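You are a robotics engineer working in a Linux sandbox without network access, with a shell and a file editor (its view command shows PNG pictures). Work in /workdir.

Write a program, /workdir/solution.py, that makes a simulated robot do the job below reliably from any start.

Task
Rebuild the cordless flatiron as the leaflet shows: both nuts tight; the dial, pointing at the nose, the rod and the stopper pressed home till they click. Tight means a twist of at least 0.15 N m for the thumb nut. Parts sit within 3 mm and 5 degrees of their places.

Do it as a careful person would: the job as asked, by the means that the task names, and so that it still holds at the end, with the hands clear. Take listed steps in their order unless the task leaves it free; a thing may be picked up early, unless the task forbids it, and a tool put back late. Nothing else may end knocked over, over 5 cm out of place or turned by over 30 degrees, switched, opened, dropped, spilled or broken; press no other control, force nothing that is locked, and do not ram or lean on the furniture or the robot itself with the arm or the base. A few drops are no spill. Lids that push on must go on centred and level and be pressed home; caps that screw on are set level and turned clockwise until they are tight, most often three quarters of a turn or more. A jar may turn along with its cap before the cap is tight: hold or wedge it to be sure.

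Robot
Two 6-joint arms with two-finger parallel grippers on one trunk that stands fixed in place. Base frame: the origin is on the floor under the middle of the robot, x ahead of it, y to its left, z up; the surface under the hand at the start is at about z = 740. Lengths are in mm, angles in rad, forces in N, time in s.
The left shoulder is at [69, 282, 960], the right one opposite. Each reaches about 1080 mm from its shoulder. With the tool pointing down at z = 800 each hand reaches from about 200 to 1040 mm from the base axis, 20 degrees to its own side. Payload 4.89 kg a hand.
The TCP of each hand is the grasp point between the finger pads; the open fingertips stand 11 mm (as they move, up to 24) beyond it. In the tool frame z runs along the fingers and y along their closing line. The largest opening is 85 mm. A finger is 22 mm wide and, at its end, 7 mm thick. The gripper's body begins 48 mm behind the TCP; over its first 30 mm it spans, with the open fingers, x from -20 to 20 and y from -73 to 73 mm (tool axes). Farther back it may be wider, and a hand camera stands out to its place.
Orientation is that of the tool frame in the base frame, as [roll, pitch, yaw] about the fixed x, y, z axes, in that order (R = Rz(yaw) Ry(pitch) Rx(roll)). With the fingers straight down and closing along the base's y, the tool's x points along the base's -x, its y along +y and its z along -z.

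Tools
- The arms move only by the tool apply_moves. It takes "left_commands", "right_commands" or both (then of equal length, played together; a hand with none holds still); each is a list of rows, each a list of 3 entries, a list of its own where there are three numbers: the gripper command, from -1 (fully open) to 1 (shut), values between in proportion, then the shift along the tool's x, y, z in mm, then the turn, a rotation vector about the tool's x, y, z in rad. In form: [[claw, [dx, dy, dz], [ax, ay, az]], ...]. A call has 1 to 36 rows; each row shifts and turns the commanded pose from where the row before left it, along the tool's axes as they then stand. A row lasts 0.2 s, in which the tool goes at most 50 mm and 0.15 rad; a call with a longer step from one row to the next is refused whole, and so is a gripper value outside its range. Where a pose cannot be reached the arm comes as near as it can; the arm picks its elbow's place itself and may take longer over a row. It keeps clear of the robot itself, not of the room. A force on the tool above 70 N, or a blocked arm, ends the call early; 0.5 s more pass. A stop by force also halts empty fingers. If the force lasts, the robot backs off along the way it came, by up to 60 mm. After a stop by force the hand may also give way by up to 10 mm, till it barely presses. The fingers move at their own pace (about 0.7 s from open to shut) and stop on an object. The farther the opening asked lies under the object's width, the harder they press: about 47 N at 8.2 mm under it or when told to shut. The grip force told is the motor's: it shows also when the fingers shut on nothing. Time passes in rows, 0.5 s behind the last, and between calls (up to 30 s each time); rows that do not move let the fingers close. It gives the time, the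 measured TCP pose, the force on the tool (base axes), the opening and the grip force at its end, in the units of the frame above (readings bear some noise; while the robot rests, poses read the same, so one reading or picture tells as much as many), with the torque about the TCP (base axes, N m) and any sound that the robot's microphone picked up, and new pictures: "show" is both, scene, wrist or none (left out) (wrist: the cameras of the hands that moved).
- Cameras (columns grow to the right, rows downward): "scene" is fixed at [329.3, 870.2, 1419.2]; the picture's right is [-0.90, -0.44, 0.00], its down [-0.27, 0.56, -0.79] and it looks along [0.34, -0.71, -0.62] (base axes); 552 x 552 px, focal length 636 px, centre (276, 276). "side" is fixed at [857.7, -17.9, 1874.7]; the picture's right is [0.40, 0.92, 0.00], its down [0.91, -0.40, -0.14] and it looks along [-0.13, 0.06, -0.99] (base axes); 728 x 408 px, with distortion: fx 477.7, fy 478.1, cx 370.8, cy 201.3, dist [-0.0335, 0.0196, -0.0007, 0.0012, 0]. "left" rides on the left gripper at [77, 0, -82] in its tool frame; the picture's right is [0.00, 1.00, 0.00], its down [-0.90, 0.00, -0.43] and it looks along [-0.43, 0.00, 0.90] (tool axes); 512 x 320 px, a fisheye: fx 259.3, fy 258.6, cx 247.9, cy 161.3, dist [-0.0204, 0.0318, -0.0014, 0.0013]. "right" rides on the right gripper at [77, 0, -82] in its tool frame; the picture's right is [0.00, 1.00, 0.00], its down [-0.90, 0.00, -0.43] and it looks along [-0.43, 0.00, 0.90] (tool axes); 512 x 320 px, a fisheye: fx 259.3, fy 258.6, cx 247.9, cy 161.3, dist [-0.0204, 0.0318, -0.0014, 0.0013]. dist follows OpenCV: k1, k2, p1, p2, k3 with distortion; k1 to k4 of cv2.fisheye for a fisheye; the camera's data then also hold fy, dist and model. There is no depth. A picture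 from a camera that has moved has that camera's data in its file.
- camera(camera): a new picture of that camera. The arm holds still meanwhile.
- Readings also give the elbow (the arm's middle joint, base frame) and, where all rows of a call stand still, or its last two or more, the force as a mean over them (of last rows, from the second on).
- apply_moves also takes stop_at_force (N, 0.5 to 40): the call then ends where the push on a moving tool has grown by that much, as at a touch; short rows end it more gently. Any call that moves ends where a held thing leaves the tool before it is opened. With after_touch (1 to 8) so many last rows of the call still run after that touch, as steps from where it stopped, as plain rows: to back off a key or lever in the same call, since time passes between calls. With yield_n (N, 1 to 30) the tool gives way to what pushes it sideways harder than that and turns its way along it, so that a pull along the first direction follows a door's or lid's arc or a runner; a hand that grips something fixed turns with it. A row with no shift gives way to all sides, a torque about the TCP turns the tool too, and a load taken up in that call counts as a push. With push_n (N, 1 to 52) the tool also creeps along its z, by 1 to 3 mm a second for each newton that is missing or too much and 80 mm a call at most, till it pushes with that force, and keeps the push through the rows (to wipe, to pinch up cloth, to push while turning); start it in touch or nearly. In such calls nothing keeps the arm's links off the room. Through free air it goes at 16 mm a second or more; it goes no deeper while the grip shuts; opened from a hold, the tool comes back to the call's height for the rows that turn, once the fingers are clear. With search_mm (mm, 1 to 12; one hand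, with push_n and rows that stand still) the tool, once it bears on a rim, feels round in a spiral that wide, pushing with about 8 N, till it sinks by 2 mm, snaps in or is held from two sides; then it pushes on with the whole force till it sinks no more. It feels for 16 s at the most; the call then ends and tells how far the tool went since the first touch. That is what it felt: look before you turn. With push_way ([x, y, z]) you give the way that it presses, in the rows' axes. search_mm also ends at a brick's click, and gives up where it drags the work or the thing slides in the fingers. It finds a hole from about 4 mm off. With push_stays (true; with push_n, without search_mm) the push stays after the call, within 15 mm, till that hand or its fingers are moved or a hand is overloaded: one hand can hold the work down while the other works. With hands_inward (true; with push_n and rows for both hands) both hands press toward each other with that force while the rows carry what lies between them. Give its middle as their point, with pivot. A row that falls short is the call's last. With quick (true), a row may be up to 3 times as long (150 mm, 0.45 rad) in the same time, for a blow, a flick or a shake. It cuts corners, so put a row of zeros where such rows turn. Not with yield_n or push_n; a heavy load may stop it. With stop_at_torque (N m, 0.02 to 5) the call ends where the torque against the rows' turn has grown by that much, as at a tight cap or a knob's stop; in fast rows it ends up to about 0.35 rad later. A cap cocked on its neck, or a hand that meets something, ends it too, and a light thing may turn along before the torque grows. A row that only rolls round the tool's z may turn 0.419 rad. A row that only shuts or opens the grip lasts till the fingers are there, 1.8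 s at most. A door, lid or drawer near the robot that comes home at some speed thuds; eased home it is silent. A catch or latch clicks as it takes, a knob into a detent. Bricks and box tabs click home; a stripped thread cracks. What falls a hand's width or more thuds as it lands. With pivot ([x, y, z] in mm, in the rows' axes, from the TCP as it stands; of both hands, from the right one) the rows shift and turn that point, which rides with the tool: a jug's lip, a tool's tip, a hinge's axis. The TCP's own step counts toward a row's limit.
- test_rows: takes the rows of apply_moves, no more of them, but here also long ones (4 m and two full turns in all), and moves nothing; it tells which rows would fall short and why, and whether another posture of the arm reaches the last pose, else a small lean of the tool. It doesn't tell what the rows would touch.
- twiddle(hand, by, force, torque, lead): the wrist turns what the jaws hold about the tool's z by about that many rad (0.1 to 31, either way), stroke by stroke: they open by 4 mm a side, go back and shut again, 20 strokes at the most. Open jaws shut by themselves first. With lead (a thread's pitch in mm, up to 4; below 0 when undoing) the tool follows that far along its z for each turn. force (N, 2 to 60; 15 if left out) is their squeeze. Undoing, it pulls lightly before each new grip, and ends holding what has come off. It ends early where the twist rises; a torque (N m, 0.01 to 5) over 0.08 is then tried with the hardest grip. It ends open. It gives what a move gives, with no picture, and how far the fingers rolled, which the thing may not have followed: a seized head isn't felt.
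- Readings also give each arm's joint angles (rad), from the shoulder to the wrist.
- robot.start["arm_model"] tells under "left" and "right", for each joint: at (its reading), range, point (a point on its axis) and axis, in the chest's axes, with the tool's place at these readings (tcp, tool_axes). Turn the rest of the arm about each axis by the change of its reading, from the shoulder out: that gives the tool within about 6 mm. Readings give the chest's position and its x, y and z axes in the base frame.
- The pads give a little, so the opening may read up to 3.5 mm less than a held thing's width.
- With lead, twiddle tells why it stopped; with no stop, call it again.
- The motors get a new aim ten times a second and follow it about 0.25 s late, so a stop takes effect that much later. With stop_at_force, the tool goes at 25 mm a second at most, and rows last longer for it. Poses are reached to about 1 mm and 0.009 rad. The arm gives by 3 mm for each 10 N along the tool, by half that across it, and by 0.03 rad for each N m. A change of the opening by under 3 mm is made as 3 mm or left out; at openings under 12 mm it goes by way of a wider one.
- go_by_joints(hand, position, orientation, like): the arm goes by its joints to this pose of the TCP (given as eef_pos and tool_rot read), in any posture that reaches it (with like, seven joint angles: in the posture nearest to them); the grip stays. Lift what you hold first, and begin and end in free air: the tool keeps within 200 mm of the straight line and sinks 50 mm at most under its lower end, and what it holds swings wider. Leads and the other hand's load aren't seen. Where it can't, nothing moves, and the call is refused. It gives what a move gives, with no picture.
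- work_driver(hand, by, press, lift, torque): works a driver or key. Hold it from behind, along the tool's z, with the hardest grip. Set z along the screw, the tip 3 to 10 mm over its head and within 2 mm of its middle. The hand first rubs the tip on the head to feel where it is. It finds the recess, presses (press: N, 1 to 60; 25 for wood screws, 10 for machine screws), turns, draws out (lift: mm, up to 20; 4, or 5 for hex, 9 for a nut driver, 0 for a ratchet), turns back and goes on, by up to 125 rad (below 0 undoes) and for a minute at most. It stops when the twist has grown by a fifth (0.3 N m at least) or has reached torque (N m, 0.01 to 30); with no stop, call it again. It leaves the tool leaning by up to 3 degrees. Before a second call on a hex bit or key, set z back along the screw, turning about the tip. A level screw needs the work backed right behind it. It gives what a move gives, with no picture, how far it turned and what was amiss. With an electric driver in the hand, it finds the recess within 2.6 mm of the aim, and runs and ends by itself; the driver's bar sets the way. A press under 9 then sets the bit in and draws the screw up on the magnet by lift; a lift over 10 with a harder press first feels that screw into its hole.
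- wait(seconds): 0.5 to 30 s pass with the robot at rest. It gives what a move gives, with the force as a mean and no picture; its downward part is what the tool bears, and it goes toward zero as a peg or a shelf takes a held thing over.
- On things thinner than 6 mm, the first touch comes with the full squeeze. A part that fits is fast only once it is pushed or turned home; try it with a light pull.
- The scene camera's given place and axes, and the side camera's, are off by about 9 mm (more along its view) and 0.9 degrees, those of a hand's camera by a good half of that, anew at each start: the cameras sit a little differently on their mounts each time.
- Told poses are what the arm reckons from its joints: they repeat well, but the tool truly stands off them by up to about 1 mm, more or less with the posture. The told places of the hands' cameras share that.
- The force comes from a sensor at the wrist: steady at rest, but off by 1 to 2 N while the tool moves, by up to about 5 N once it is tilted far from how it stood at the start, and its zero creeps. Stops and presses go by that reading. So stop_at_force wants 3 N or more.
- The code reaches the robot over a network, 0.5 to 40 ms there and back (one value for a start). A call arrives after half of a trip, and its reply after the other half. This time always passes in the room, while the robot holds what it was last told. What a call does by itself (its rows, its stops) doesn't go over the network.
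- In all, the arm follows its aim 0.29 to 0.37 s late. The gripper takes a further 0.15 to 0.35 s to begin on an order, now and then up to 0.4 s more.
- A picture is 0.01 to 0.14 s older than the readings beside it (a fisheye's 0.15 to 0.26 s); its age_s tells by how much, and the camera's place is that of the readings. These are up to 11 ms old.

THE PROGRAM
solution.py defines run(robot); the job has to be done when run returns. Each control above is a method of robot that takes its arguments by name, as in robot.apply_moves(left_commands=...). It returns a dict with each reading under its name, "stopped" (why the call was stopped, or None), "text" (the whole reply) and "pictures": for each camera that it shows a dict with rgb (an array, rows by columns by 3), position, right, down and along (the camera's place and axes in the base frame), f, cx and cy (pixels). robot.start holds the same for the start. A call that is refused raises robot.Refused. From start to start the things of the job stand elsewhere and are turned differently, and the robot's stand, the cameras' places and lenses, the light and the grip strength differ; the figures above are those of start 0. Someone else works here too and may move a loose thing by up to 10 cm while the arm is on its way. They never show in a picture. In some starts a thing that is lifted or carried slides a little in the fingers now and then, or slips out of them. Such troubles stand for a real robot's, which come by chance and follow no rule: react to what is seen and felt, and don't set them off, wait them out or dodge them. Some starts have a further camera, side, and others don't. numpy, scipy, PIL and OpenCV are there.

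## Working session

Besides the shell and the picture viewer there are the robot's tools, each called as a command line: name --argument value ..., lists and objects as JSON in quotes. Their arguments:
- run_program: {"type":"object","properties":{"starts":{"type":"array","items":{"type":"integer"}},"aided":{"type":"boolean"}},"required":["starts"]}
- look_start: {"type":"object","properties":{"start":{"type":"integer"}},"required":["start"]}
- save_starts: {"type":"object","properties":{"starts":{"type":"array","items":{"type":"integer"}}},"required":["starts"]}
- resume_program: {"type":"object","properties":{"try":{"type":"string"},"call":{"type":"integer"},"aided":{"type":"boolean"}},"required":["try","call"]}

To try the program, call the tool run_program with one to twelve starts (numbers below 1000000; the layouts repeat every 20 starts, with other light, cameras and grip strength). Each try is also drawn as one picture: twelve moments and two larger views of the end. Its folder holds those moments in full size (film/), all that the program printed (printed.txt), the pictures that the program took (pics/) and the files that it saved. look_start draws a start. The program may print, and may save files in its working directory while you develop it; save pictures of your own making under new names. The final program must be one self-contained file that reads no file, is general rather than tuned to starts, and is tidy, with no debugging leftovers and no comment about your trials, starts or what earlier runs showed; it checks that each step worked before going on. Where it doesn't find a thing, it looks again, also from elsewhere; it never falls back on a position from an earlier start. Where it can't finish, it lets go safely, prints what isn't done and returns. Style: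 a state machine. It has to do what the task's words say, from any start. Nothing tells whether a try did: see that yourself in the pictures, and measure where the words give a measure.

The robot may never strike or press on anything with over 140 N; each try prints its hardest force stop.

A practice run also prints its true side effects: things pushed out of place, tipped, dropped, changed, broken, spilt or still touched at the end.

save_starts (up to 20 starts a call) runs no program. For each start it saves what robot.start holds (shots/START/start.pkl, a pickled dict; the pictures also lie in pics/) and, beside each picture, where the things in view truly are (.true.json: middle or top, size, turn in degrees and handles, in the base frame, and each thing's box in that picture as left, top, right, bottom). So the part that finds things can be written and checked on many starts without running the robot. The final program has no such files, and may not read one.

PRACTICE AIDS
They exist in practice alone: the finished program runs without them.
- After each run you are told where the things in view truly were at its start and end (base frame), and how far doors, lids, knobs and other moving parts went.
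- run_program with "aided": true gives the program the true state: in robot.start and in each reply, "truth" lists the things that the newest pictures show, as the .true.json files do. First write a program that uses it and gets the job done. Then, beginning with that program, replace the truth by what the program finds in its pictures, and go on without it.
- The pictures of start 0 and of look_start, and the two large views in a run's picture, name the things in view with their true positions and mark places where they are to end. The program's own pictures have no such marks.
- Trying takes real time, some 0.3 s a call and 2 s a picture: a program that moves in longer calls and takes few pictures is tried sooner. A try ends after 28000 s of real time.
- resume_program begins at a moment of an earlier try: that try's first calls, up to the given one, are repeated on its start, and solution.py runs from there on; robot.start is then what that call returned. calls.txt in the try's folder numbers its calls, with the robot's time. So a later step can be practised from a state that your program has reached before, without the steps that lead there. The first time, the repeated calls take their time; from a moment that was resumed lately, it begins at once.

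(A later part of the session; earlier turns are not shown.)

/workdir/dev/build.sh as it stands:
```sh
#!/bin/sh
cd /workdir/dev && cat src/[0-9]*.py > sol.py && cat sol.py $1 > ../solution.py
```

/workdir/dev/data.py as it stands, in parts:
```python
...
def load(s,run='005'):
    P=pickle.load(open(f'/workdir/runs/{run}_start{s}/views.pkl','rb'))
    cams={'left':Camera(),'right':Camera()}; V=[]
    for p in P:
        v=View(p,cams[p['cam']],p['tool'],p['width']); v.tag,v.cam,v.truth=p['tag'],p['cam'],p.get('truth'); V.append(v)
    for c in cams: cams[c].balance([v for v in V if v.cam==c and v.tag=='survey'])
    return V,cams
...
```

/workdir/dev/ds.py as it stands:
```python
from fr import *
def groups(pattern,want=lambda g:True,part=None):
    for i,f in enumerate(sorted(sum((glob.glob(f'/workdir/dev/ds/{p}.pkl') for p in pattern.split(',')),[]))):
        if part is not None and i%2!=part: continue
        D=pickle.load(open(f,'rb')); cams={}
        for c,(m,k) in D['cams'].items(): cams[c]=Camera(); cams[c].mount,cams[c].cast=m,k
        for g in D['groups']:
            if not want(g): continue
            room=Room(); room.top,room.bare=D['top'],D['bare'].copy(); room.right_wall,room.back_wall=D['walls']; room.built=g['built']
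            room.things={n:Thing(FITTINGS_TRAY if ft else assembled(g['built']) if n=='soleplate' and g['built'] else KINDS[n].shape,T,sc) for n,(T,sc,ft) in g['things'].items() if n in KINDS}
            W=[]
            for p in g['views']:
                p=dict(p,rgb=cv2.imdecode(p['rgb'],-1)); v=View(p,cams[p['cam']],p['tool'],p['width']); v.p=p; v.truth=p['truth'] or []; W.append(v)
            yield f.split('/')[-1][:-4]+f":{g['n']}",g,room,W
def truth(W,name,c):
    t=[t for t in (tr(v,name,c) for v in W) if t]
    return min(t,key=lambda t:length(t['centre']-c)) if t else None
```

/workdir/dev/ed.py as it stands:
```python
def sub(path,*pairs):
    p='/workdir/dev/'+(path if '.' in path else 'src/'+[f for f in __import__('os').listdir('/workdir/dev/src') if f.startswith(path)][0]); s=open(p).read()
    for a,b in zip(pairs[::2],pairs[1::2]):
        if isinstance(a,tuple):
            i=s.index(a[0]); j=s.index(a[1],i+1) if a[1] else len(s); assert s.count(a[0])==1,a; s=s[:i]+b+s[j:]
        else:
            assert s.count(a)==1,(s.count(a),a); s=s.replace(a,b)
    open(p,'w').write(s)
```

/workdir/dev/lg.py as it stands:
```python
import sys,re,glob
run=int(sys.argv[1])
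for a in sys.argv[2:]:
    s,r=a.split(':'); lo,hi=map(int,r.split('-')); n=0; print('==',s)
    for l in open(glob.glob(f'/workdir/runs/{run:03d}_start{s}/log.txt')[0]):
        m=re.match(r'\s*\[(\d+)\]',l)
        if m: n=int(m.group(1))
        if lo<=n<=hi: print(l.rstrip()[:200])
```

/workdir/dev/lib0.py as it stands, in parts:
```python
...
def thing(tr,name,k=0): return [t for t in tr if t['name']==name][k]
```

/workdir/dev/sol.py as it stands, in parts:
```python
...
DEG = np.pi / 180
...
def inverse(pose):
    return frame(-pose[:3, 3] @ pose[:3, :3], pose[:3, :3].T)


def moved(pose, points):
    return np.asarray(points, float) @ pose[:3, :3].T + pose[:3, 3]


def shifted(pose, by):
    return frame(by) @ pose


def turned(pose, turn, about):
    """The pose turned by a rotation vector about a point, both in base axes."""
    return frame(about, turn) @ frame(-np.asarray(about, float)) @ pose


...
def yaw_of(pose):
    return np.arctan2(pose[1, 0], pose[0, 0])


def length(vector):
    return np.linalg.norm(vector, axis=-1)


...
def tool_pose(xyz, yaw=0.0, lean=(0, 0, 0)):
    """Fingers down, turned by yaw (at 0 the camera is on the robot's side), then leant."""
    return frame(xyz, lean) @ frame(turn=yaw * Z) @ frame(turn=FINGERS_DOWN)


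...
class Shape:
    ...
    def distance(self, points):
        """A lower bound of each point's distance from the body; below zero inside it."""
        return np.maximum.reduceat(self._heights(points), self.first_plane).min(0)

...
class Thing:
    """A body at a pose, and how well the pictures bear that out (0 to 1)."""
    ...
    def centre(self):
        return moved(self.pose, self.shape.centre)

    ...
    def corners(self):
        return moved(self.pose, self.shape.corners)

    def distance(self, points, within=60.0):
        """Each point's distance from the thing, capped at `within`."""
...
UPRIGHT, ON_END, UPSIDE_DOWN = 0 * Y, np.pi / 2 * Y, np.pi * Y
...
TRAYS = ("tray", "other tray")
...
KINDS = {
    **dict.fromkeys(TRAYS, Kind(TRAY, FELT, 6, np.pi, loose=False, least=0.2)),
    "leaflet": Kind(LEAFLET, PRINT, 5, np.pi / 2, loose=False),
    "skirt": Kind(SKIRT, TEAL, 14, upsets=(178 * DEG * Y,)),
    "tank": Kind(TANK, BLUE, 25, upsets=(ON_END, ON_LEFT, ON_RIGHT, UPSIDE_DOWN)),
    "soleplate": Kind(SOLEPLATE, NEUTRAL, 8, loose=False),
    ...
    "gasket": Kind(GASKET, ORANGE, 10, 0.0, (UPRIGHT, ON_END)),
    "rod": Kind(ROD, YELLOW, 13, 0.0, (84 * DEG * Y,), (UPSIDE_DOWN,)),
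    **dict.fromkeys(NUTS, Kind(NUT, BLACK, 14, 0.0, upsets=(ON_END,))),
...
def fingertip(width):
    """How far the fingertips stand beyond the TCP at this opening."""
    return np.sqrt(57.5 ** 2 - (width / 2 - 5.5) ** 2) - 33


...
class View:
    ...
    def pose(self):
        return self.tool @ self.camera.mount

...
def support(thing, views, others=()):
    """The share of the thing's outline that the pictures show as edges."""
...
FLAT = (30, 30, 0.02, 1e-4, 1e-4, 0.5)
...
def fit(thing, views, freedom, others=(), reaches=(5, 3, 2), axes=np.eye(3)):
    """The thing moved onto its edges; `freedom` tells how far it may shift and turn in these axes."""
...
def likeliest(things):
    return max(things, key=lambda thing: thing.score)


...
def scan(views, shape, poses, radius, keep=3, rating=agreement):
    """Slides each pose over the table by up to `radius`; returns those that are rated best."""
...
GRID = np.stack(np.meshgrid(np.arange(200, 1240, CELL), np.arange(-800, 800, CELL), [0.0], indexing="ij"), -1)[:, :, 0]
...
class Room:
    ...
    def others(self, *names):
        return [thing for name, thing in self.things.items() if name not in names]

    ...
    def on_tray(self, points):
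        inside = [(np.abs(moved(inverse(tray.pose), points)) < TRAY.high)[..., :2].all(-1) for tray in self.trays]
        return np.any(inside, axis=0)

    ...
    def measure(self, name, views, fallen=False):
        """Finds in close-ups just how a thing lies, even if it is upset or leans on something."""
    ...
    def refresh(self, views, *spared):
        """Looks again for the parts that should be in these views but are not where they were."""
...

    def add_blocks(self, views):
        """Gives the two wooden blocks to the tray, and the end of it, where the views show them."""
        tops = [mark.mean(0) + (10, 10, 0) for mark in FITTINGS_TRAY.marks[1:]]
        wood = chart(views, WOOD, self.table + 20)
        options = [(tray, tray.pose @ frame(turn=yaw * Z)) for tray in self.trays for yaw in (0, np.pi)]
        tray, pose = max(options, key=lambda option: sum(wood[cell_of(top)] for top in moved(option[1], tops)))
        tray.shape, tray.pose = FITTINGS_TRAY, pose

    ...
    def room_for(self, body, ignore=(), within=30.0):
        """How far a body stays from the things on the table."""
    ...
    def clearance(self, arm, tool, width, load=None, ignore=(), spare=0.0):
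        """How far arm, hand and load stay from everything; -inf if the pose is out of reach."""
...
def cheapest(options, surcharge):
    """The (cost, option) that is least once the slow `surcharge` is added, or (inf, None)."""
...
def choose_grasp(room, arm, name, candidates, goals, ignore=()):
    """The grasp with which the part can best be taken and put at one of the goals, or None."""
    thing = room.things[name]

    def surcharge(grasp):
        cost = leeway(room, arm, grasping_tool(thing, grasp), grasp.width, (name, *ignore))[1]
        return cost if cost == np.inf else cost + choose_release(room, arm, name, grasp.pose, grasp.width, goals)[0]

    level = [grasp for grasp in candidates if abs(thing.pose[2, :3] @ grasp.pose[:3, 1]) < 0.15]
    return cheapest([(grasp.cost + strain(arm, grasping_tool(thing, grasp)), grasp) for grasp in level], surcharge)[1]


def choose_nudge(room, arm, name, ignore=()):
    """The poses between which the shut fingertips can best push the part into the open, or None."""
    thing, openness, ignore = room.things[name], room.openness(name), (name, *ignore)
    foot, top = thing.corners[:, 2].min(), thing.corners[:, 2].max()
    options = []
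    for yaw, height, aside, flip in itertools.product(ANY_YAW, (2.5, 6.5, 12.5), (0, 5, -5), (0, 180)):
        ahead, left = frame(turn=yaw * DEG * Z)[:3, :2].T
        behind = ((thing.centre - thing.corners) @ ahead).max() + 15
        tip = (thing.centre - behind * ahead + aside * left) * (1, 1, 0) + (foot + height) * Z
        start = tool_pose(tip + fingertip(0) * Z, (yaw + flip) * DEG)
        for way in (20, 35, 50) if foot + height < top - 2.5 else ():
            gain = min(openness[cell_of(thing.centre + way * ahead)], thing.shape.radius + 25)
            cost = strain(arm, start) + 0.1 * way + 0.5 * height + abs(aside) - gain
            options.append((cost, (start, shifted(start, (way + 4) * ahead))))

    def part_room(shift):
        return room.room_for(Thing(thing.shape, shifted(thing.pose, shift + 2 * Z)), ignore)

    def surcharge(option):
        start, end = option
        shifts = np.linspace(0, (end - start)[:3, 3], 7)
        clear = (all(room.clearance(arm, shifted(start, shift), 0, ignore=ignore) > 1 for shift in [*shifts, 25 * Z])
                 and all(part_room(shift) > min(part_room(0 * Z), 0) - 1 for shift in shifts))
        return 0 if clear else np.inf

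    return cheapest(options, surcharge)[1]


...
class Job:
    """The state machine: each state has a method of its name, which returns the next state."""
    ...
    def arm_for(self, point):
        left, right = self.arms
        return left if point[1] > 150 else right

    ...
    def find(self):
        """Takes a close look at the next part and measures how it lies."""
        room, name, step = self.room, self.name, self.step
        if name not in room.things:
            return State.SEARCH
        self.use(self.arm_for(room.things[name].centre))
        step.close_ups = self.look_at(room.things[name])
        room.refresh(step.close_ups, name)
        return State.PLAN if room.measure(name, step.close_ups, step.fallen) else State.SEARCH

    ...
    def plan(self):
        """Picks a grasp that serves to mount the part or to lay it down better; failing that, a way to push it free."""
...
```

View /workdir/m.png

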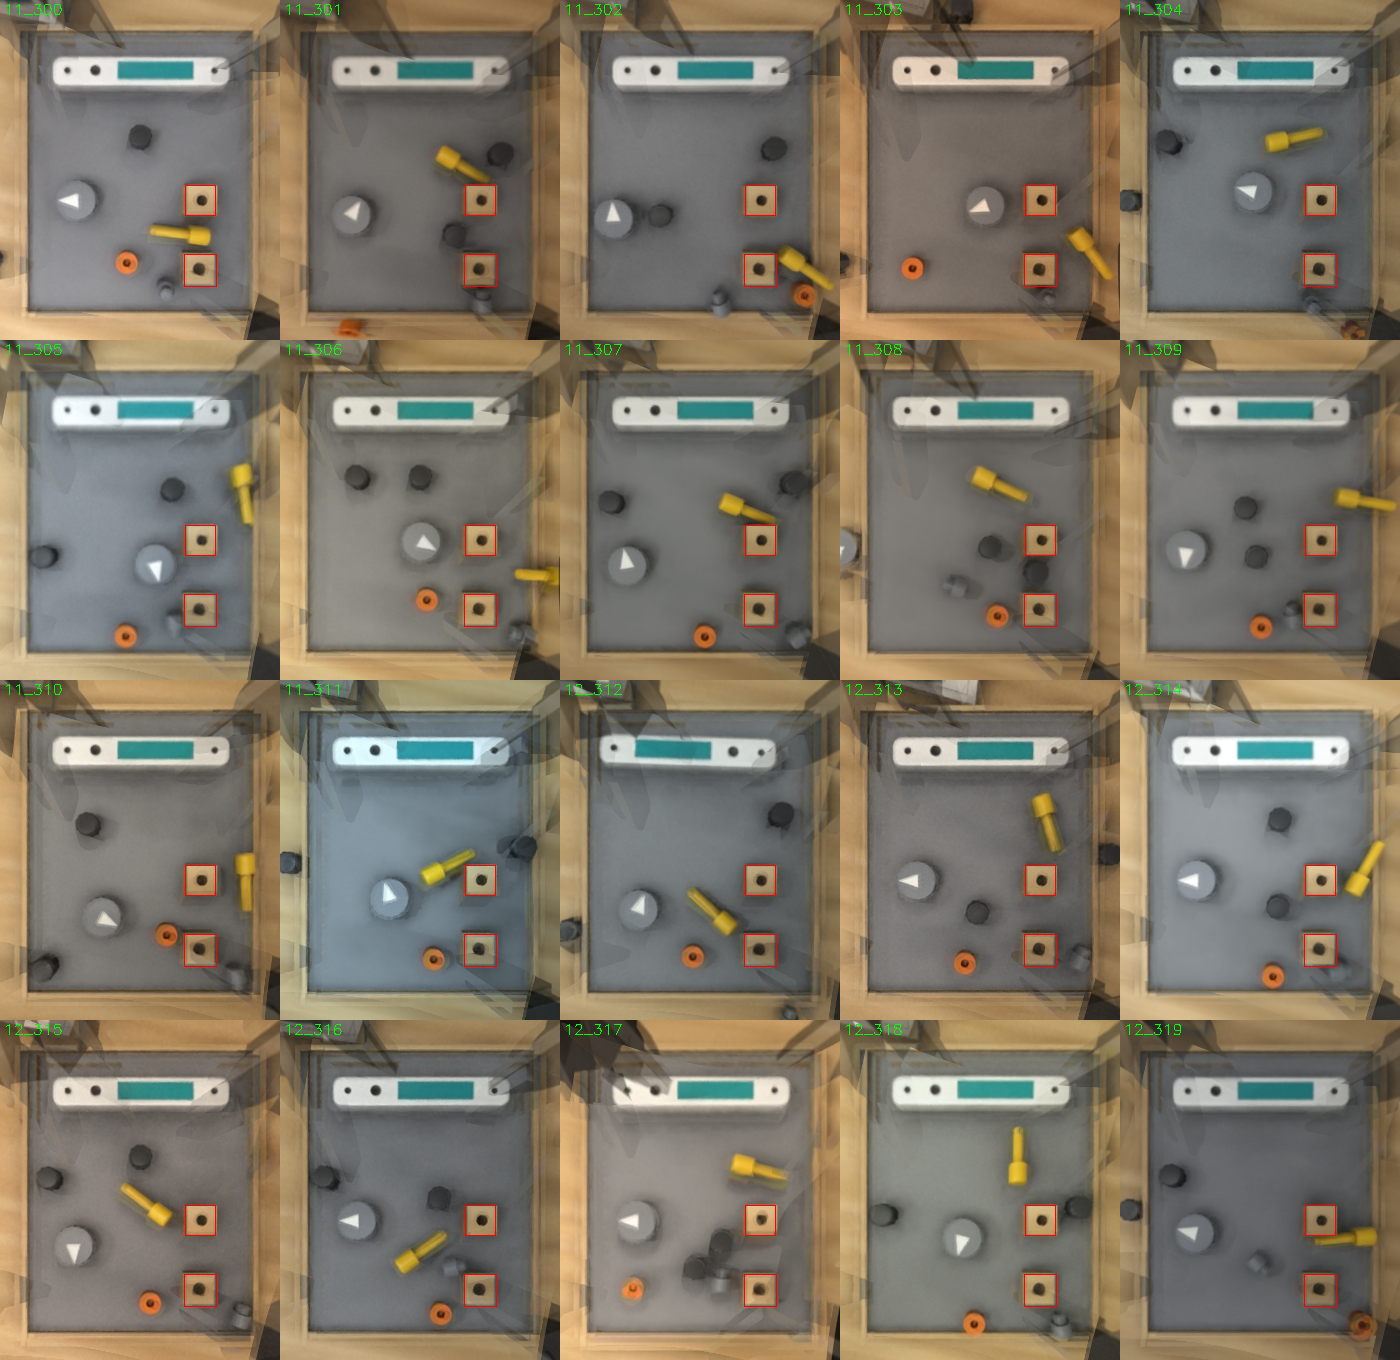

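```bash
cd /workdir/dev; export OMP_NUM_THREADS=1; cat > b2.py <<'E'
import pickle,glob,numpy as np,sys
for f in sorted(sum((glob.glob(f'/workdir/runs/{r}_*/views.pkl') for r in sys.argv[1:]),[])):
    last={}
    for p in pickle.load(open(f,'rb')):
        for t in p.get('truth') or []:
            if 'tray' in t['name'] or t['name'] in('leaflet','soleplate'):
                c=np.array([*t['centre'][:2],t['yaw']]); o=last.get(t['name'])
                if o and np.abs(c-o[0]).max()>4 and not(t['name']=='soleplate' and p.get('name')=='soleplate' and p['state']=='check'): print(f.split('/')[3],t['name'],o,'->',c,p['n'],p['state'],p.get('name'))
                last[t['name']]=(c,p['n'])
E
python b2.py 008 009 010 011 012
```

```text
008_start10 soleplate (array([600.,  -2.,   0.]), 412) -> [631. -12.   4.] 424 check stopper
008_start16 soleplate (array([601.,  -5.,  -1.]), 384) -> [632. -15.   4.] 400 check stopper
008_start2 soleplate (array([589., -67.,  -2.]), 303) -> [589. -75.   3.] 324 check front nut
008_start2 soleplate (array([587., -76.,   2.]), 424) -> [607. -74.   2.] 438 check stopper
010_start218 soleplate (array([583., -18.,   3.]), 183) -> [582. -21.  -2.] 197 check gasket
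012_start314 fittings tray (array([ 788., -352.,  -75.]), 581) -> [ 812. -354.  -69.] 590 find stopper
012_start314 leaflet (array([1026.,  -50.,  -90.]), 577) -> [1032.  -47.  -88.] 726 find rod
012_start319 soleplate (array([735.,  40., -95.]), 54) -> [726.  33. -87.] 65 search soleplate
012_start319 soleplate (array([726.,  33., -87.]), 73) -> [717.  36. -80.] 84 search soleplate
```

```bash
cd /workdir/dev; python lg.py 12 319:46-100 | grep -v "RECOVER\|PLAN" | cut -c1-150; python sm.py 12 40 | sed -e 's/the right arm stopped on its way: //; s/the left arm stopped on its way: //' | awk '/^==/{p=!($2~/313|314|309/); if(p)print $2; next} p' | grep -v "DROPPED\|(missing)\|heard" | cut -c1-100
```

```text
== 319
[47] t=75 cpu=16 FIND soleplate l
  found [735.   40.4 795. ] yaw -95.13 tilt 0.0 score 0.63 err [0.  0.4 0. ] true yaw -95.0 tilt 0
  plan SET_DOWN pitch 0 cost 0.0 yaw -5.13 lee 0
[52] t=86 cpu=17 GRIP soleplate r
    [55]  z 894.9 F [ 0.1 -0.5  0.2] w 24.5 g 0.1
    [57] {'stop_at_force': 7} z 835.4 F [-0.5  0.4 -0.2] w 24.5 g 0.1
    [58]  z 835.3 F [-0.5  0.5  0.1] w 5.9 g 36.2
[59] t=98 cpu=17 SET_DOWN soleplate r
    [60]  z 881.9 F [0.  0.3 0. ] w 0.0 g 26.9 stopped in row 6: the held thing left the tool
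  SETBACK set_down the right arm stopped on its way: stopped in row 6 (right hand): the held thing left the tool; the commanded pose is now the measur
    [61]  z 882.0 F [ 0.2  0.1 -0.2] w 23.9 g 0.1
    [63]  z 952.3 F [-0.9 -0.5 -0.8] w 85.2 g 0.0
[63] t=105 cpu=17 FIND soleplate r
  SETBACK find (missing)
[63] t=105 cpu=17 SEARCH soleplate r
[67] t=110 cpu=18 FIND soleplate r
  found [725.8  33.9 795. ] yaw -86.32 tilt 0.0 score 0.66 err [-0.2  0.9 -0. ] true yaw -87.0 tilt 0
  plan SET_DOWN pitch 0 cost 0.0 yaw 3.68 lee 0
[71] t=116 cpu=19 GRIP soleplate r
    [74]  z 894.7 F [ 0.4 -0.3  0.6] w 23.6 g 0.1
    [76] {'stop_at_force': 7} z 835.8 F [-0.3  0.2  0.4] w 23.6 g 0.1
    [77]  z 835.8 F [-0.7 -1.2  0.6] w 5.9 g 36.4
[78] t=127 cpu=19 SET_DOWN soleplate r
    [79]  z 883.0 F [-0.2  0.2  0.1] w 0.0 g 30.0 stopped in row 5: the held thing left the tool
  SETBACK set_down the right arm stopped on its way: stopped in row 5 (right hand): the held thing left the tool; the commanded pose is now the measur
    [80]  z 883.0 F [-0.5  0.3  0.2] w 23.9 g 0.0
    [82]  z 953.0 F [-0.7 -0.6 -0.5] w 85.2 g 0.1
[82] t=134 cpu=19 FIND soleplate r
  SETBACK find (missing)
[82] t=134 cpu=19 SEARCH soleplate r
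[86] t=139 cpu=20 FIND soleplate r
  found [717.2  36.  795. ] yaw -80.21 tilt 0.0 score 0.65 err [ 0.2  0.  -0. ] true yaw -80.0 tilt 0
  plan SET_DOWN pitch 0 cost 0.0 yaw 9.79 lee 0
[90] t=145 cpu=21 GRIP soleplate r
    [93]  z 895.4 F [ 0.8  0.7 -0.3] w 24.5 g 0.0
    [98] {'stop_at_force': 7} z 834.9 F [-1.   0.1  1.2] w 24.5 g 0.0
    [99]  z 834.9 F [-0.6 -0.1  1. ] w 5.9 g 36.4
[100] t=159 cpu=21 SET_DOWN soleplate r
start303
   [406] PLAN rear nut r: stage -12
   [504] PLAN stopper r: nudge
   [516] PLAN stopper r: stage -135
   [574] PLAN rod r: nudge
   [588] PLAN rod r: stage -90
   [621] CHECK rod r: the rod does not show on the iron
   [634] PLAN rod r: stage -90
start305
   [204] PLAN heel block l: nudge
   [320] PLAN handle r: stage 0
   [426] GRIP rear nut r: the rear nut has moved
   [488] PLAN stopper r: nudge
   [546] PLAN rod r: stage -84
start308
   [137] MOUNT skirt l: the skirt has slid in the fingers
   [243] PLAN heel block l: nudge
   [254] PLAN heel block l: stage -45
   [365] GRIP front nut r: the front nut did not come up
   [409] PLAN front nut r: stage -45
   [434] MOUNT front nut r: the held thing left the tool
   [522] PLAN rear nut r: stage -135
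   [542] PLAN rear nut r: stage -45
   [618] PLAN stopper r: stage -90
   [701] PLAN rod r: nudge
start312
   [108] PLAN skirt l: nudge
   [156] MOUNT dial r: search [0.1, -1.7, -4.8]
   [191] PLAN heel block l: nudge
   [273] CHECK tank l: the tank does not show on the iron
   [291] PLAN tank l: stage -135
   [308] PLAN tank l: stage -45
   [466] PLAN rear nut r: stage 0
   [542] PLAN stopper r: stage -90
   [585] PLAN stopper r: stage -45
   [615] MOUNT stopper r: the stopper has slid in the fingers
start315
   [138] MOUNT skirt l: the held thing left the tool
   [227] PLAN heel block l: nudge
   [265] PLAN heel block r: nudge
   [279] PLAN heel block r: stage -135
   [299] PLAN heel block r: stage -45
   [361] MOUNT tank l: the held thing left the tool
   [440] MOUNT handle r: the handle has slid in the fingers
   [560] PLAN rear nut r: nudge
   [651] PLAN stopper r: stage -90
   [691] PLAN stopper r: stage -135
   [753] PLAN rod r: stage -90
   [783] MOUNT rod r: the held thing left the tool
start316
   [211] PLAN tank l: nudge
   [257] PLAN handle r: nudge
   [361] MOUNT rear nut r: the held thing left the tool
   [392] CHECK rear nut r: the rear nut does not show on the iron
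   [461] PLAN stopper r: stage -40
start317
   [76] PLAN gasket r: nudge
   [151] MOUNT skirt l: the skirt has slid in the fingers
   [163] GRIP skirt l: the skirt has moved
   [189] PLAN skirt l: stage 0
   [199] SET_DOWN skirt l: the held thing left the tool
   [262] CHECK dial r: the dial does not show on the iron
   [337] PLAN heel block l: stage 45
   [364] MOUNT heel block l: the heel block has slid in the fingers
   [421] MOUNT tank l: the held thing left the tool
   [433] PLAN tank l: stage 0
   [460] MOUNT tank l: the tank has slid in the fingers
   [525] PLAN handle r: stage 0
   [709] PLAN stopper r: nudge
   [740] CHECK stopper r: the stopper does not show on the iron
   [762] MOUNT stopper r: the stopper has slid in the fingers
start318
   [73] PLAN gasket r: nudge
   [106] PLAN gasket r: stage 0
   [197] MOUNT dial r: the dial has slipped out of the fingers
   [208] CHECK dial r: the dial does not show on the iron
   [368] CHECK handle r: the handle does not show on the iron
   [540] PLAN stopper r: nudge
start319
   [59] SET_DOWN soleplate r: the held thing left the tool
   [78] SET_DOWN soleplate r: the held thing left the tool
   [114] PLAN gasket r: nudge
   [350] PLAN front nut r: nudge
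   [387] PLAN front nut r: stage -45
   [404] PLAN front nut r: stage -135
   [424] PLAN front nut r: stage -45
   [573] PLAN stopper r: nudge
   [593] MOUNT stopper r: search [-0.5, 0.8, -5.7]
   [628] PLAN rod r: stage -90
   [652] MOUNT rod r: the rod has slid in the fingers
```

```bash
cd /workdir/dev; export OMP_NUM_THREADS=1 OPENBLAS_NUM_THREADS=1; python - <<'E'
from ed import sub
sub('20','(84 * DEG * Y,), (UPSIDE_DOWN,))','(84 * DEG * Y,), (UPSIDE_DOWN, UPRIGHT))')
sub('60','''    level = [grasp for grasp in candidates if abs(thing.pose[2, :3] @ grasp.pose[:3, 1]) < 0.15]''','''    slope = 0.4 if KINDS[name].period else 0.15
    level = [grasp for grasp in candidates if abs(thing.pose[2, :3] @ grasp.pose[:3, 1]) < slope]''',
('''        behind = ((thing.centre''','''            gain = min('''),'''        behind, beside = skin @ -ahead, np.abs(skin @ left - aside)
        tip = (thing.centre - (behind.max() + 15) * ahead + aside * left) * (1, 1, 0) + (foot + height) * Z
        start = tool_pose(tip + fingertip(0) * Z, (yaw + flip) * DEG)
        meets = foot + height < top - 2.5 and beside[behind > behind.max() - 6].min() < 7
        for way in (20, 35, 50) if meets else ():
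''','''thing.corners[:, 2].max()
    options = []
''','''thing.corners[:, 2].max()
    skin, options = moved(thing.pose, thing.shape.skin) - thing.centre, []
''','''(end - start)[:3, 3], 7)''','''(end - start)[:3, 3], 10)''','''part_room(shift) > min(part_room(0 * Z), 0) - 1 for shift in shifts''','''part_room(shift) > min(cramped + 0.1 * length(shift), 4) for shift in shifts''','''    def surcharge(option):
        start, end''','''    cramped = part_room(0 * Z) - 1

    def surcharge(option):
        start, end''')
E
sh build.sh drop.py; python e1.py 0 12_309 rod | head -5; cat > t1.py <<'E'
from ds import *
R=[]
for tag,g,room,W in groups('12_31[4579],12_30[38]',lambda g:g['state']=='find' and g['name'] in g['things'],int(sys.argv[1])):
    W=W[-2:]; c=room.things[g['name']].centre
    for n in TRAYS:
        t=room.things[n]
        if t.distance([c])[0]>40: continue
        o=room.others(n); s0=support(t,W,o); t0=time.time()
        P=[turned(t.pose,a*DEG*Z,c) for a in range(-12,13,2)]
        f=fit(scan(W,t.shape,P,30)[0],W,FLAT,o); d=length(moved(f.pose@inverse(t.pose),c)-c); T=truth(W,'soleplate',c)
        R.append((s0,f.score,d,time.time()-t0))
        if f.score>s0+.08 and d>2: print(tag,n,round(s0,2),round(f.score,2),round(d,1),f.centre.round(),round(yaw_of(f.pose)/DEG))
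print(len(R),np.percentile(R,[0,10,50,90],axis=0).T.round(2).tolist())
E
python t1.py 0 & python t1.py 1; wait
```

```text
8 groups
12_308:127 other tray 0.4 0.69 4.5 [833. 310. 745.] -78
12_308:302 other tray 0.48 0.59 3.6 [834. 310. 745.] -78
12_319:495 tray 0.38 0.55 10.3 [ 713. -263.  753.] -78
44 [[0.38, 0.43, 0.54, 0.6], [0.27, 0.41, 0.55, 0.63], [0.14, 0.24, 1.32, 7.2], [0.09, 0.09, 0.1, 0.12]]
12_303:129 tray 0.55 0.66 6.3 [833. 310. 745.] -78
12_314:145 tray 0.47 0.63 6.1 [741. 255. 745.] -80
12_314:224 tray 0.34 0.59 4.1 [742. 256. 745.] -80
12_314:368 tray 0.31 0.43 6.3 [745. 251. 745.] -80
12_314:592 other tray 0.11 0.25 28.4 [ 811. -355.  753.] -72
12_314:603 other tray 0.07 0.32 26.8 [ 803. -351.  753.] -69
12_314:617 other tray 0.06 0.37 27.3 [ 803. -351.  753.] -69
12_314:628 other tray 0.14 0.57 32.3 [ 810. -353.  753.] -70
12_314:642 other tray 0.11 0.74 32.1 [ 809. -352.  753.] -70
12_314:653 other tray 0.09 0.47 27.1 [ 804. -355.  753.] -70
12_314:665 other tray 0.14 0.61 31.9 [ 809. -353.  753.] -70
12_314:679 other tray 0.09 0.75 32.3 [ 809. -352.  753.] -70
12_314:693 other tray 0.09 0.47 28.2 [ 805. -354.  753.] -70
12_314:728 other tray 0.16 0.56 30.5 [ 809. -352.  753.] -70
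12_314:739 other tray 0.14 0.35 29.3 [ 812. -354.  753.] -72
12_317:433 other tray 0.31 0.45 8.1 [700. 357. 746.] -75
52 [[0.06, 0.11, 0.52, 0.61], [0.25, 0.38, 0.55, 0.66], [0.07, 0.18, 0.85, 29.23], [0.09, 0.09, 0.1, 0.13]]
```

```bash
cd /workdir/dev; export OMP_NUM_THREADS=1 OPENBLAS_NUM_THREADS=1; python - <<'E'
from ed import sub
sub('50','''    def add_blocks(self''','''    def follow_trays(self, views, point):
        """Corrects the pose of a tray near this point if the views clearly show it elsewhere."""
        others = self.others(*TRAYS)
        for tray in self.trays:
            if tray.distance([point])[0] < 40:
                poses = [turned(tray.pose, yaw * DEG * Z, point) for yaw in range(-12, 13, 2)]
                seen = likeliest(fit(scan(views, tray.shape, [pose], 40)[0], views, FLAT, others) for pose in poses)
                if seen.score > support(tray, views, others) + 0.22:
                    tray.pose = seen.pose

    def add_blocks(self''')
sub('70','''        room.refresh(step.close_ups, name)
''','''        room.follow_trays(step.close_ups, room.things[name].centre)
        room.refresh(step.close_ups, name)
''')
E
sh build.sh drop.py; cat > t1.py <<'E'
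from ds import *
N=0
for tag,g,room,W in groups('12_*,11_*',lambda g:g['state']=='find' and g['name'] in g['things']):
    W=W[-2:]; c=room.things[g['name']].centre; P=[t.pose for t in room.trays]; room.follow_trays(W,c); N+=1
    for t,p in zip(room.trays,P):
        if t.pose is not p:
            T=[x for v in W for x in v.truth if 'tray' in x['name'] and length(x['centre']-t.centre)<90]
            print(tag,moved(p,t.shape.centre).round()[:2],'->',t.centre.round()[:2],round(yaw_of(t.pose)/DEG),T and (T[0]['centre'],T[0]['yaw']))
print(N)
E
cat > n5.py <<'E'
from ds import *
class R: start=pickle.load(open('/workdir/shots/8/start.pkl','rb')); Refused=KeyError
for tag,g,room,W in groups('12_31[34]',lambda g:g['state']=='find' and (g['name'],g['n']) in(('skirt',140),('skirt',152),('stopper',581))):
    name=g['name']; room.measure(name,W[-2:],True); room.bare|=room.on_tray(GRID)
    j=Job(R); j.room=room; j.to_do=[name]; j.arm=j.arm_for(room.things[name].centre); j.arm.partner.aim=j.arm.partner.rest
    st=j.plan(); p=choose_nudge(room,j.arm,name); print(tag,name,st,j.step.purpose,j.step.grasp and (j.step.grasp.pitch,j.step.grasp.cost),p and (p[0][:3,3],(p[1]-p[0])[:3,3]))
E
python t1.py & (python n5.py; python n3.py) > n3.txt 2>&1; wait; cat n3.txt
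```

```text
11_301:183 [714. 304.] -> [706. 306.] -68 ([706.0, 307.0, 745.0], -68.0)
11_301:208 [714. 304.] -> [705. 307.] -68 ([706.0, 307.0, 745.0], -68.0)
11_301:308 [714. 304.] -> [710. 308.] -68 ([706.0, 307.0, 745.0], -68.0)
11_301:361 [714. 304.] -> [707. 307.] -68 ([706.0, 307.0, 745.0], -68.0)
11_302:165 [632. 265.] -> [627. 266.] -77 ([626.0, 267.0, 745.0], -77.0)
11_302:190 [632. 265.] -> [627. 267.] -77 ([626.0, 267.0, 745.0], -77.0)
11_302:417 [632. 265.] -> [632. 268.] -77 ([626.0, 267.0, 745.0], -77.0)
11_304:119 [720. 366.] -> [724. 361.] -83 ([725.0, 361.0, 745.0], -83.0)
11_304:256 [720. 366.] -> [725. 361.] -83 ([725.0, 361.0, 745.0], -83.0)
11_304:288 [720. 366.] -> [725. 362.] -84 ([725.0, 361.0, 745.0], -83.0)
11_304:308 [720. 366.] -> [725. 361.] -83 ([725.0, 361.0, 745.0], -83.0)
11_305:576 [775. 246.] -> [772. 240.] -90 ([769.0, 246.0, 745.0], -90.0)
11_305:580 [775. 246.] -> [763. 240.] -90 ([769.0, 246.0, 745.0], -90.0)
11_311:561 [ 682. -260.] -> [ 682. -259.] -78 ([682.0, -260.0, 753.0], -78.0)
12_308:127 [837. 310.] -> [833. 310.] -78 ([833.0, 310.0, 745.0], -78.0)
12_314:224 [746. 257.] -> [740. 255.] -80 ([741.0, 256.0, 745.0], -80.0)
12_314:592 [ 788. -353.] -> [ 811. -354.] -69 ([812.0, -354.0, 753.0], -69.0)
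12_314:603 [ 788. -353.] -> [ 811. -355.] -69 ([812.0, -354.0, 753.0], -69.0)
12_314:617 [ 788. -353.] -> [ 807. -356.] -69 ([811.0, -354.0, 753.0], -69.0)
12_314:628 [ 788. -353.] -> [ 809. -352.] -70 ([810.0, -352.0, 753.0], -70.0)
12_314:642 [ 788. -353.] -> [ 809. -352.] -70 ([810.0, -352.0, 753.0], -70.0)
12_314:653 [ 788. -353.] -> [ 809. -353.] -70 ([810.0, -352.0, 753.0], -70.0)
12_314:665 [ 788. -353.] -> [ 810. -353.] -70 ([810.0, -352.0, 753.0], -70.0)
12_314:679 [ 788. -353.] -> [ 809. -352.] -70 ([810.0, -352.0, 753.0], -70.0)
12_314:693 [ 788. -353.] -> [ 809. -353.] -70 ([810.0, -352.0, 753.0], -70.0)
12_314:728 [ 788. -353.] -> [ 809. -352.] -70 ([810.0, -352.0, 753.0], -70.0)
12_314:739 [ 788. -353.] -> [ 810. -352.] -70 ([810.0, -352.0, 753.0], -70.0)
12_317:433 [703. 360.] -> [700. 355.] -76 ([700.0, 356.0, 745.0], -76.0)
611
12_313:140 skirt State.GRIP State.SET_DOWN (0, 0.0) (array([796.02, 281.87, 774.89]), array([-20.78, -12.  ,   0.  ]))
12_313:152 skirt State.GRIP State.SET_DOWN (0, 0.0) (array([621.02, 255.81, 766.06]), array([ 12.  , -20.78,   0.  ]))
12_314:581 stopper State.NUDGE State.SET_DOWN None (array([ 710.37, -483.45,  776.74]), array([-16.97,  16.97,   0.  ]))
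stopper [ 579.23 -384.31  755.37] the fingers cannot get at the stopper
stopper [ 545.32 -427.88  749.36] nudge [-37.67  10.09   0.  ] h 2.5 1s -> GRIP MOUNT
(108, -137, 45) stopper [ 571.63 -393.76  755.37] SET_DOWN -90 5.6 0 0s
(60, -64, 0) stopper [ 632.98 -331.56  755.37] the fingers cannot get at the stopper
(60, -56, 0) stopper [ 640.8  -329.88  755.37] the fingers cannot get at the stopper
(86, -30, 90) stopper [ 671.67 -349.87  755.37] the fingers cannot get at the stopper
(135, 0, 90) stopper [ 711.25 -391.51  749.37] nudge [ 19.5  -33.77   0.  ] h 12.5 1s -> GRIP SET_DOWN
(138, 0, 0) stopper [ 711.88 -394.45  749.37] SET_DOWN -90 2.8 0 0s
(97, -100, 0) stopper [ 605.51 -375.27  755.37] SET_DOWN -90 2.8 0 0s
(60, -132, 90) stopper [ 566.48 -345.78  755.37] SET_DOWN -90 4.2 0 1s
(107, -137, 0) gasket [ 571.42 -392.78  750.75] SET_DOWN 0 10.0 0 5s
(60, -64, 0) gasket [ 632.98 -331.56  750.75] SET_DOWN 0 0.0 0 5s
(87, -30, 0) gasket [ 671.87 -350.85  750.75] SET_DOWN 0 1.4 1 2s
(136.5, 0, 0) gasket [ 711.56 -392.98  744.75] SET_DOWN 0 1.4 2.5 2s
(97, -100, 0) gasket [ 605.51 -375.27  750.75] SET_DOWN 0 0.0 0 10s
(60, -132, 0) gasket [ 566.48 -345.78  750.75] SET_DOWN 0 0.0 1 4s
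(97, -128, 0) dial [ 578.13 -381.12  752.25] MOUNT 0 1.4 0 0s
(97, -30, 0) dial [ 673.97 -360.63  752.25] MOUNT 0 1.4 0 0s
(146, 0, 0) dial [ 713.55 -402.27  746.25] MOUNT 0 1.4 0 0s
(60, -64, 0) rod [ 632.98 -331.56  753.87] SET_DOWN -90 4.9 9 1s
(86, -30, 90) rod [ 671.67 -349.87  753.87] the fingers cannot get at the rod
(135, 0, 90) rod [ 711.25 -391.51  747.87] nudge [ 13.98 -52.16   0.  ] h 12.5 1s -> GRIP MOUNT
(109, 0, 90) rod [ 705.81 -366.09  753.87] SET_DOWN -84 5.4 0 0s
```

```bash
cd /workdir/dev; export OMP_NUM_THREADS=1 OPENBLAS_NUM_THREADS=1; python - <<'E'
from ed import sub
sub('60',('''    def part_room(shift):''','''    return cheapest(options, surcharge)[1]'''),'''    def surcharge(option):
        start, end = option
        shifts = np.linspace(0, (end - start)[:3, 3], 10)
        if not all(room.clearance(arm, shifted(start, shift), 0, ignore=ignore) > 1 for shift in [*shifts, 25 * Z]):
            return np.inf
        spaces = [room.room_for(Thing(thing.shape, shifted(thing.pose, shift + 2 * Z)), ignore, 2) for shift in shifts]
        return 10 * (2 - np.mean(spaces)) if min(spaces) > min(spaces[0], 0) - 1 else np.inf

''')
E
sh build.sh drop.py; python n5.py & python n3.py > n3.txt 2>&1; wait; grep "nudge\|cannot" n3.txt
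```

```text
12_313:140 skirt State.GRIP State.SET_DOWN (0, 0.0) (array([796.02, 281.87, 774.89]), array([-20.78, -12.  ,   0.  ]))
12_313:152 skirt State.GRIP State.SET_DOWN (0, 0.0) (array([621.02, 255.81, 766.06]), array([ 12.  , -20.78,   0.  ]))
12_314:581 stopper State.NUDGE State.SET_DOWN None (array([ 710.37, -483.45,  776.74]), array([-16.97,  16.97,   0.  ]))
stopper [ 579.23 -384.31  755.37] nudge [38.18 38.18  0.  ] h 6.5 1s -> GRIP MOUNT
stopper [ 545.32 -427.88  749.36] nudge [-37.67  10.09   0.  ] h 2.5 1s -> GRIP MOUNT
(60, -64, 0) stopper [ 632.98 -331.56  755.37] nudge [-13.98  52.16   0.  ] h 2.5 1s -> GRIP SET_DOWN
(60, -56, 0) stopper [ 640.8  -329.88  755.37] nudge [-13.98  52.16   0.  ] h 2.5 1s -> GRIP SET_DOWN
(86, -30, 90) stopper [ 671.67 -349.87  755.37] nudge [52.16 13.98  0.  ] h 2.5 1s -> GRIP SET_DOWN
(135, 0, 90) stopper [ 711.25 -391.51  749.37] nudge [ 19.5  -33.77   0.  ] h 12.5 1s -> GRIP SET_DOWN
(86, -30, 90) rod [ 671.67 -349.87  753.87] nudge [52.16 13.98  0.  ] h 2.5 1s -> GRIP MOUNT
(135, 0, 90) rod [ 711.25 -391.51  747.87] nudge [ 13.98 -52.16   0.  ] h 12.5 1s -> GRIP MOUNT
```

```bash
cd /workdir/dev; sh build.sh dbg.py; cp -r src src_013
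```

```text
(no output)
```

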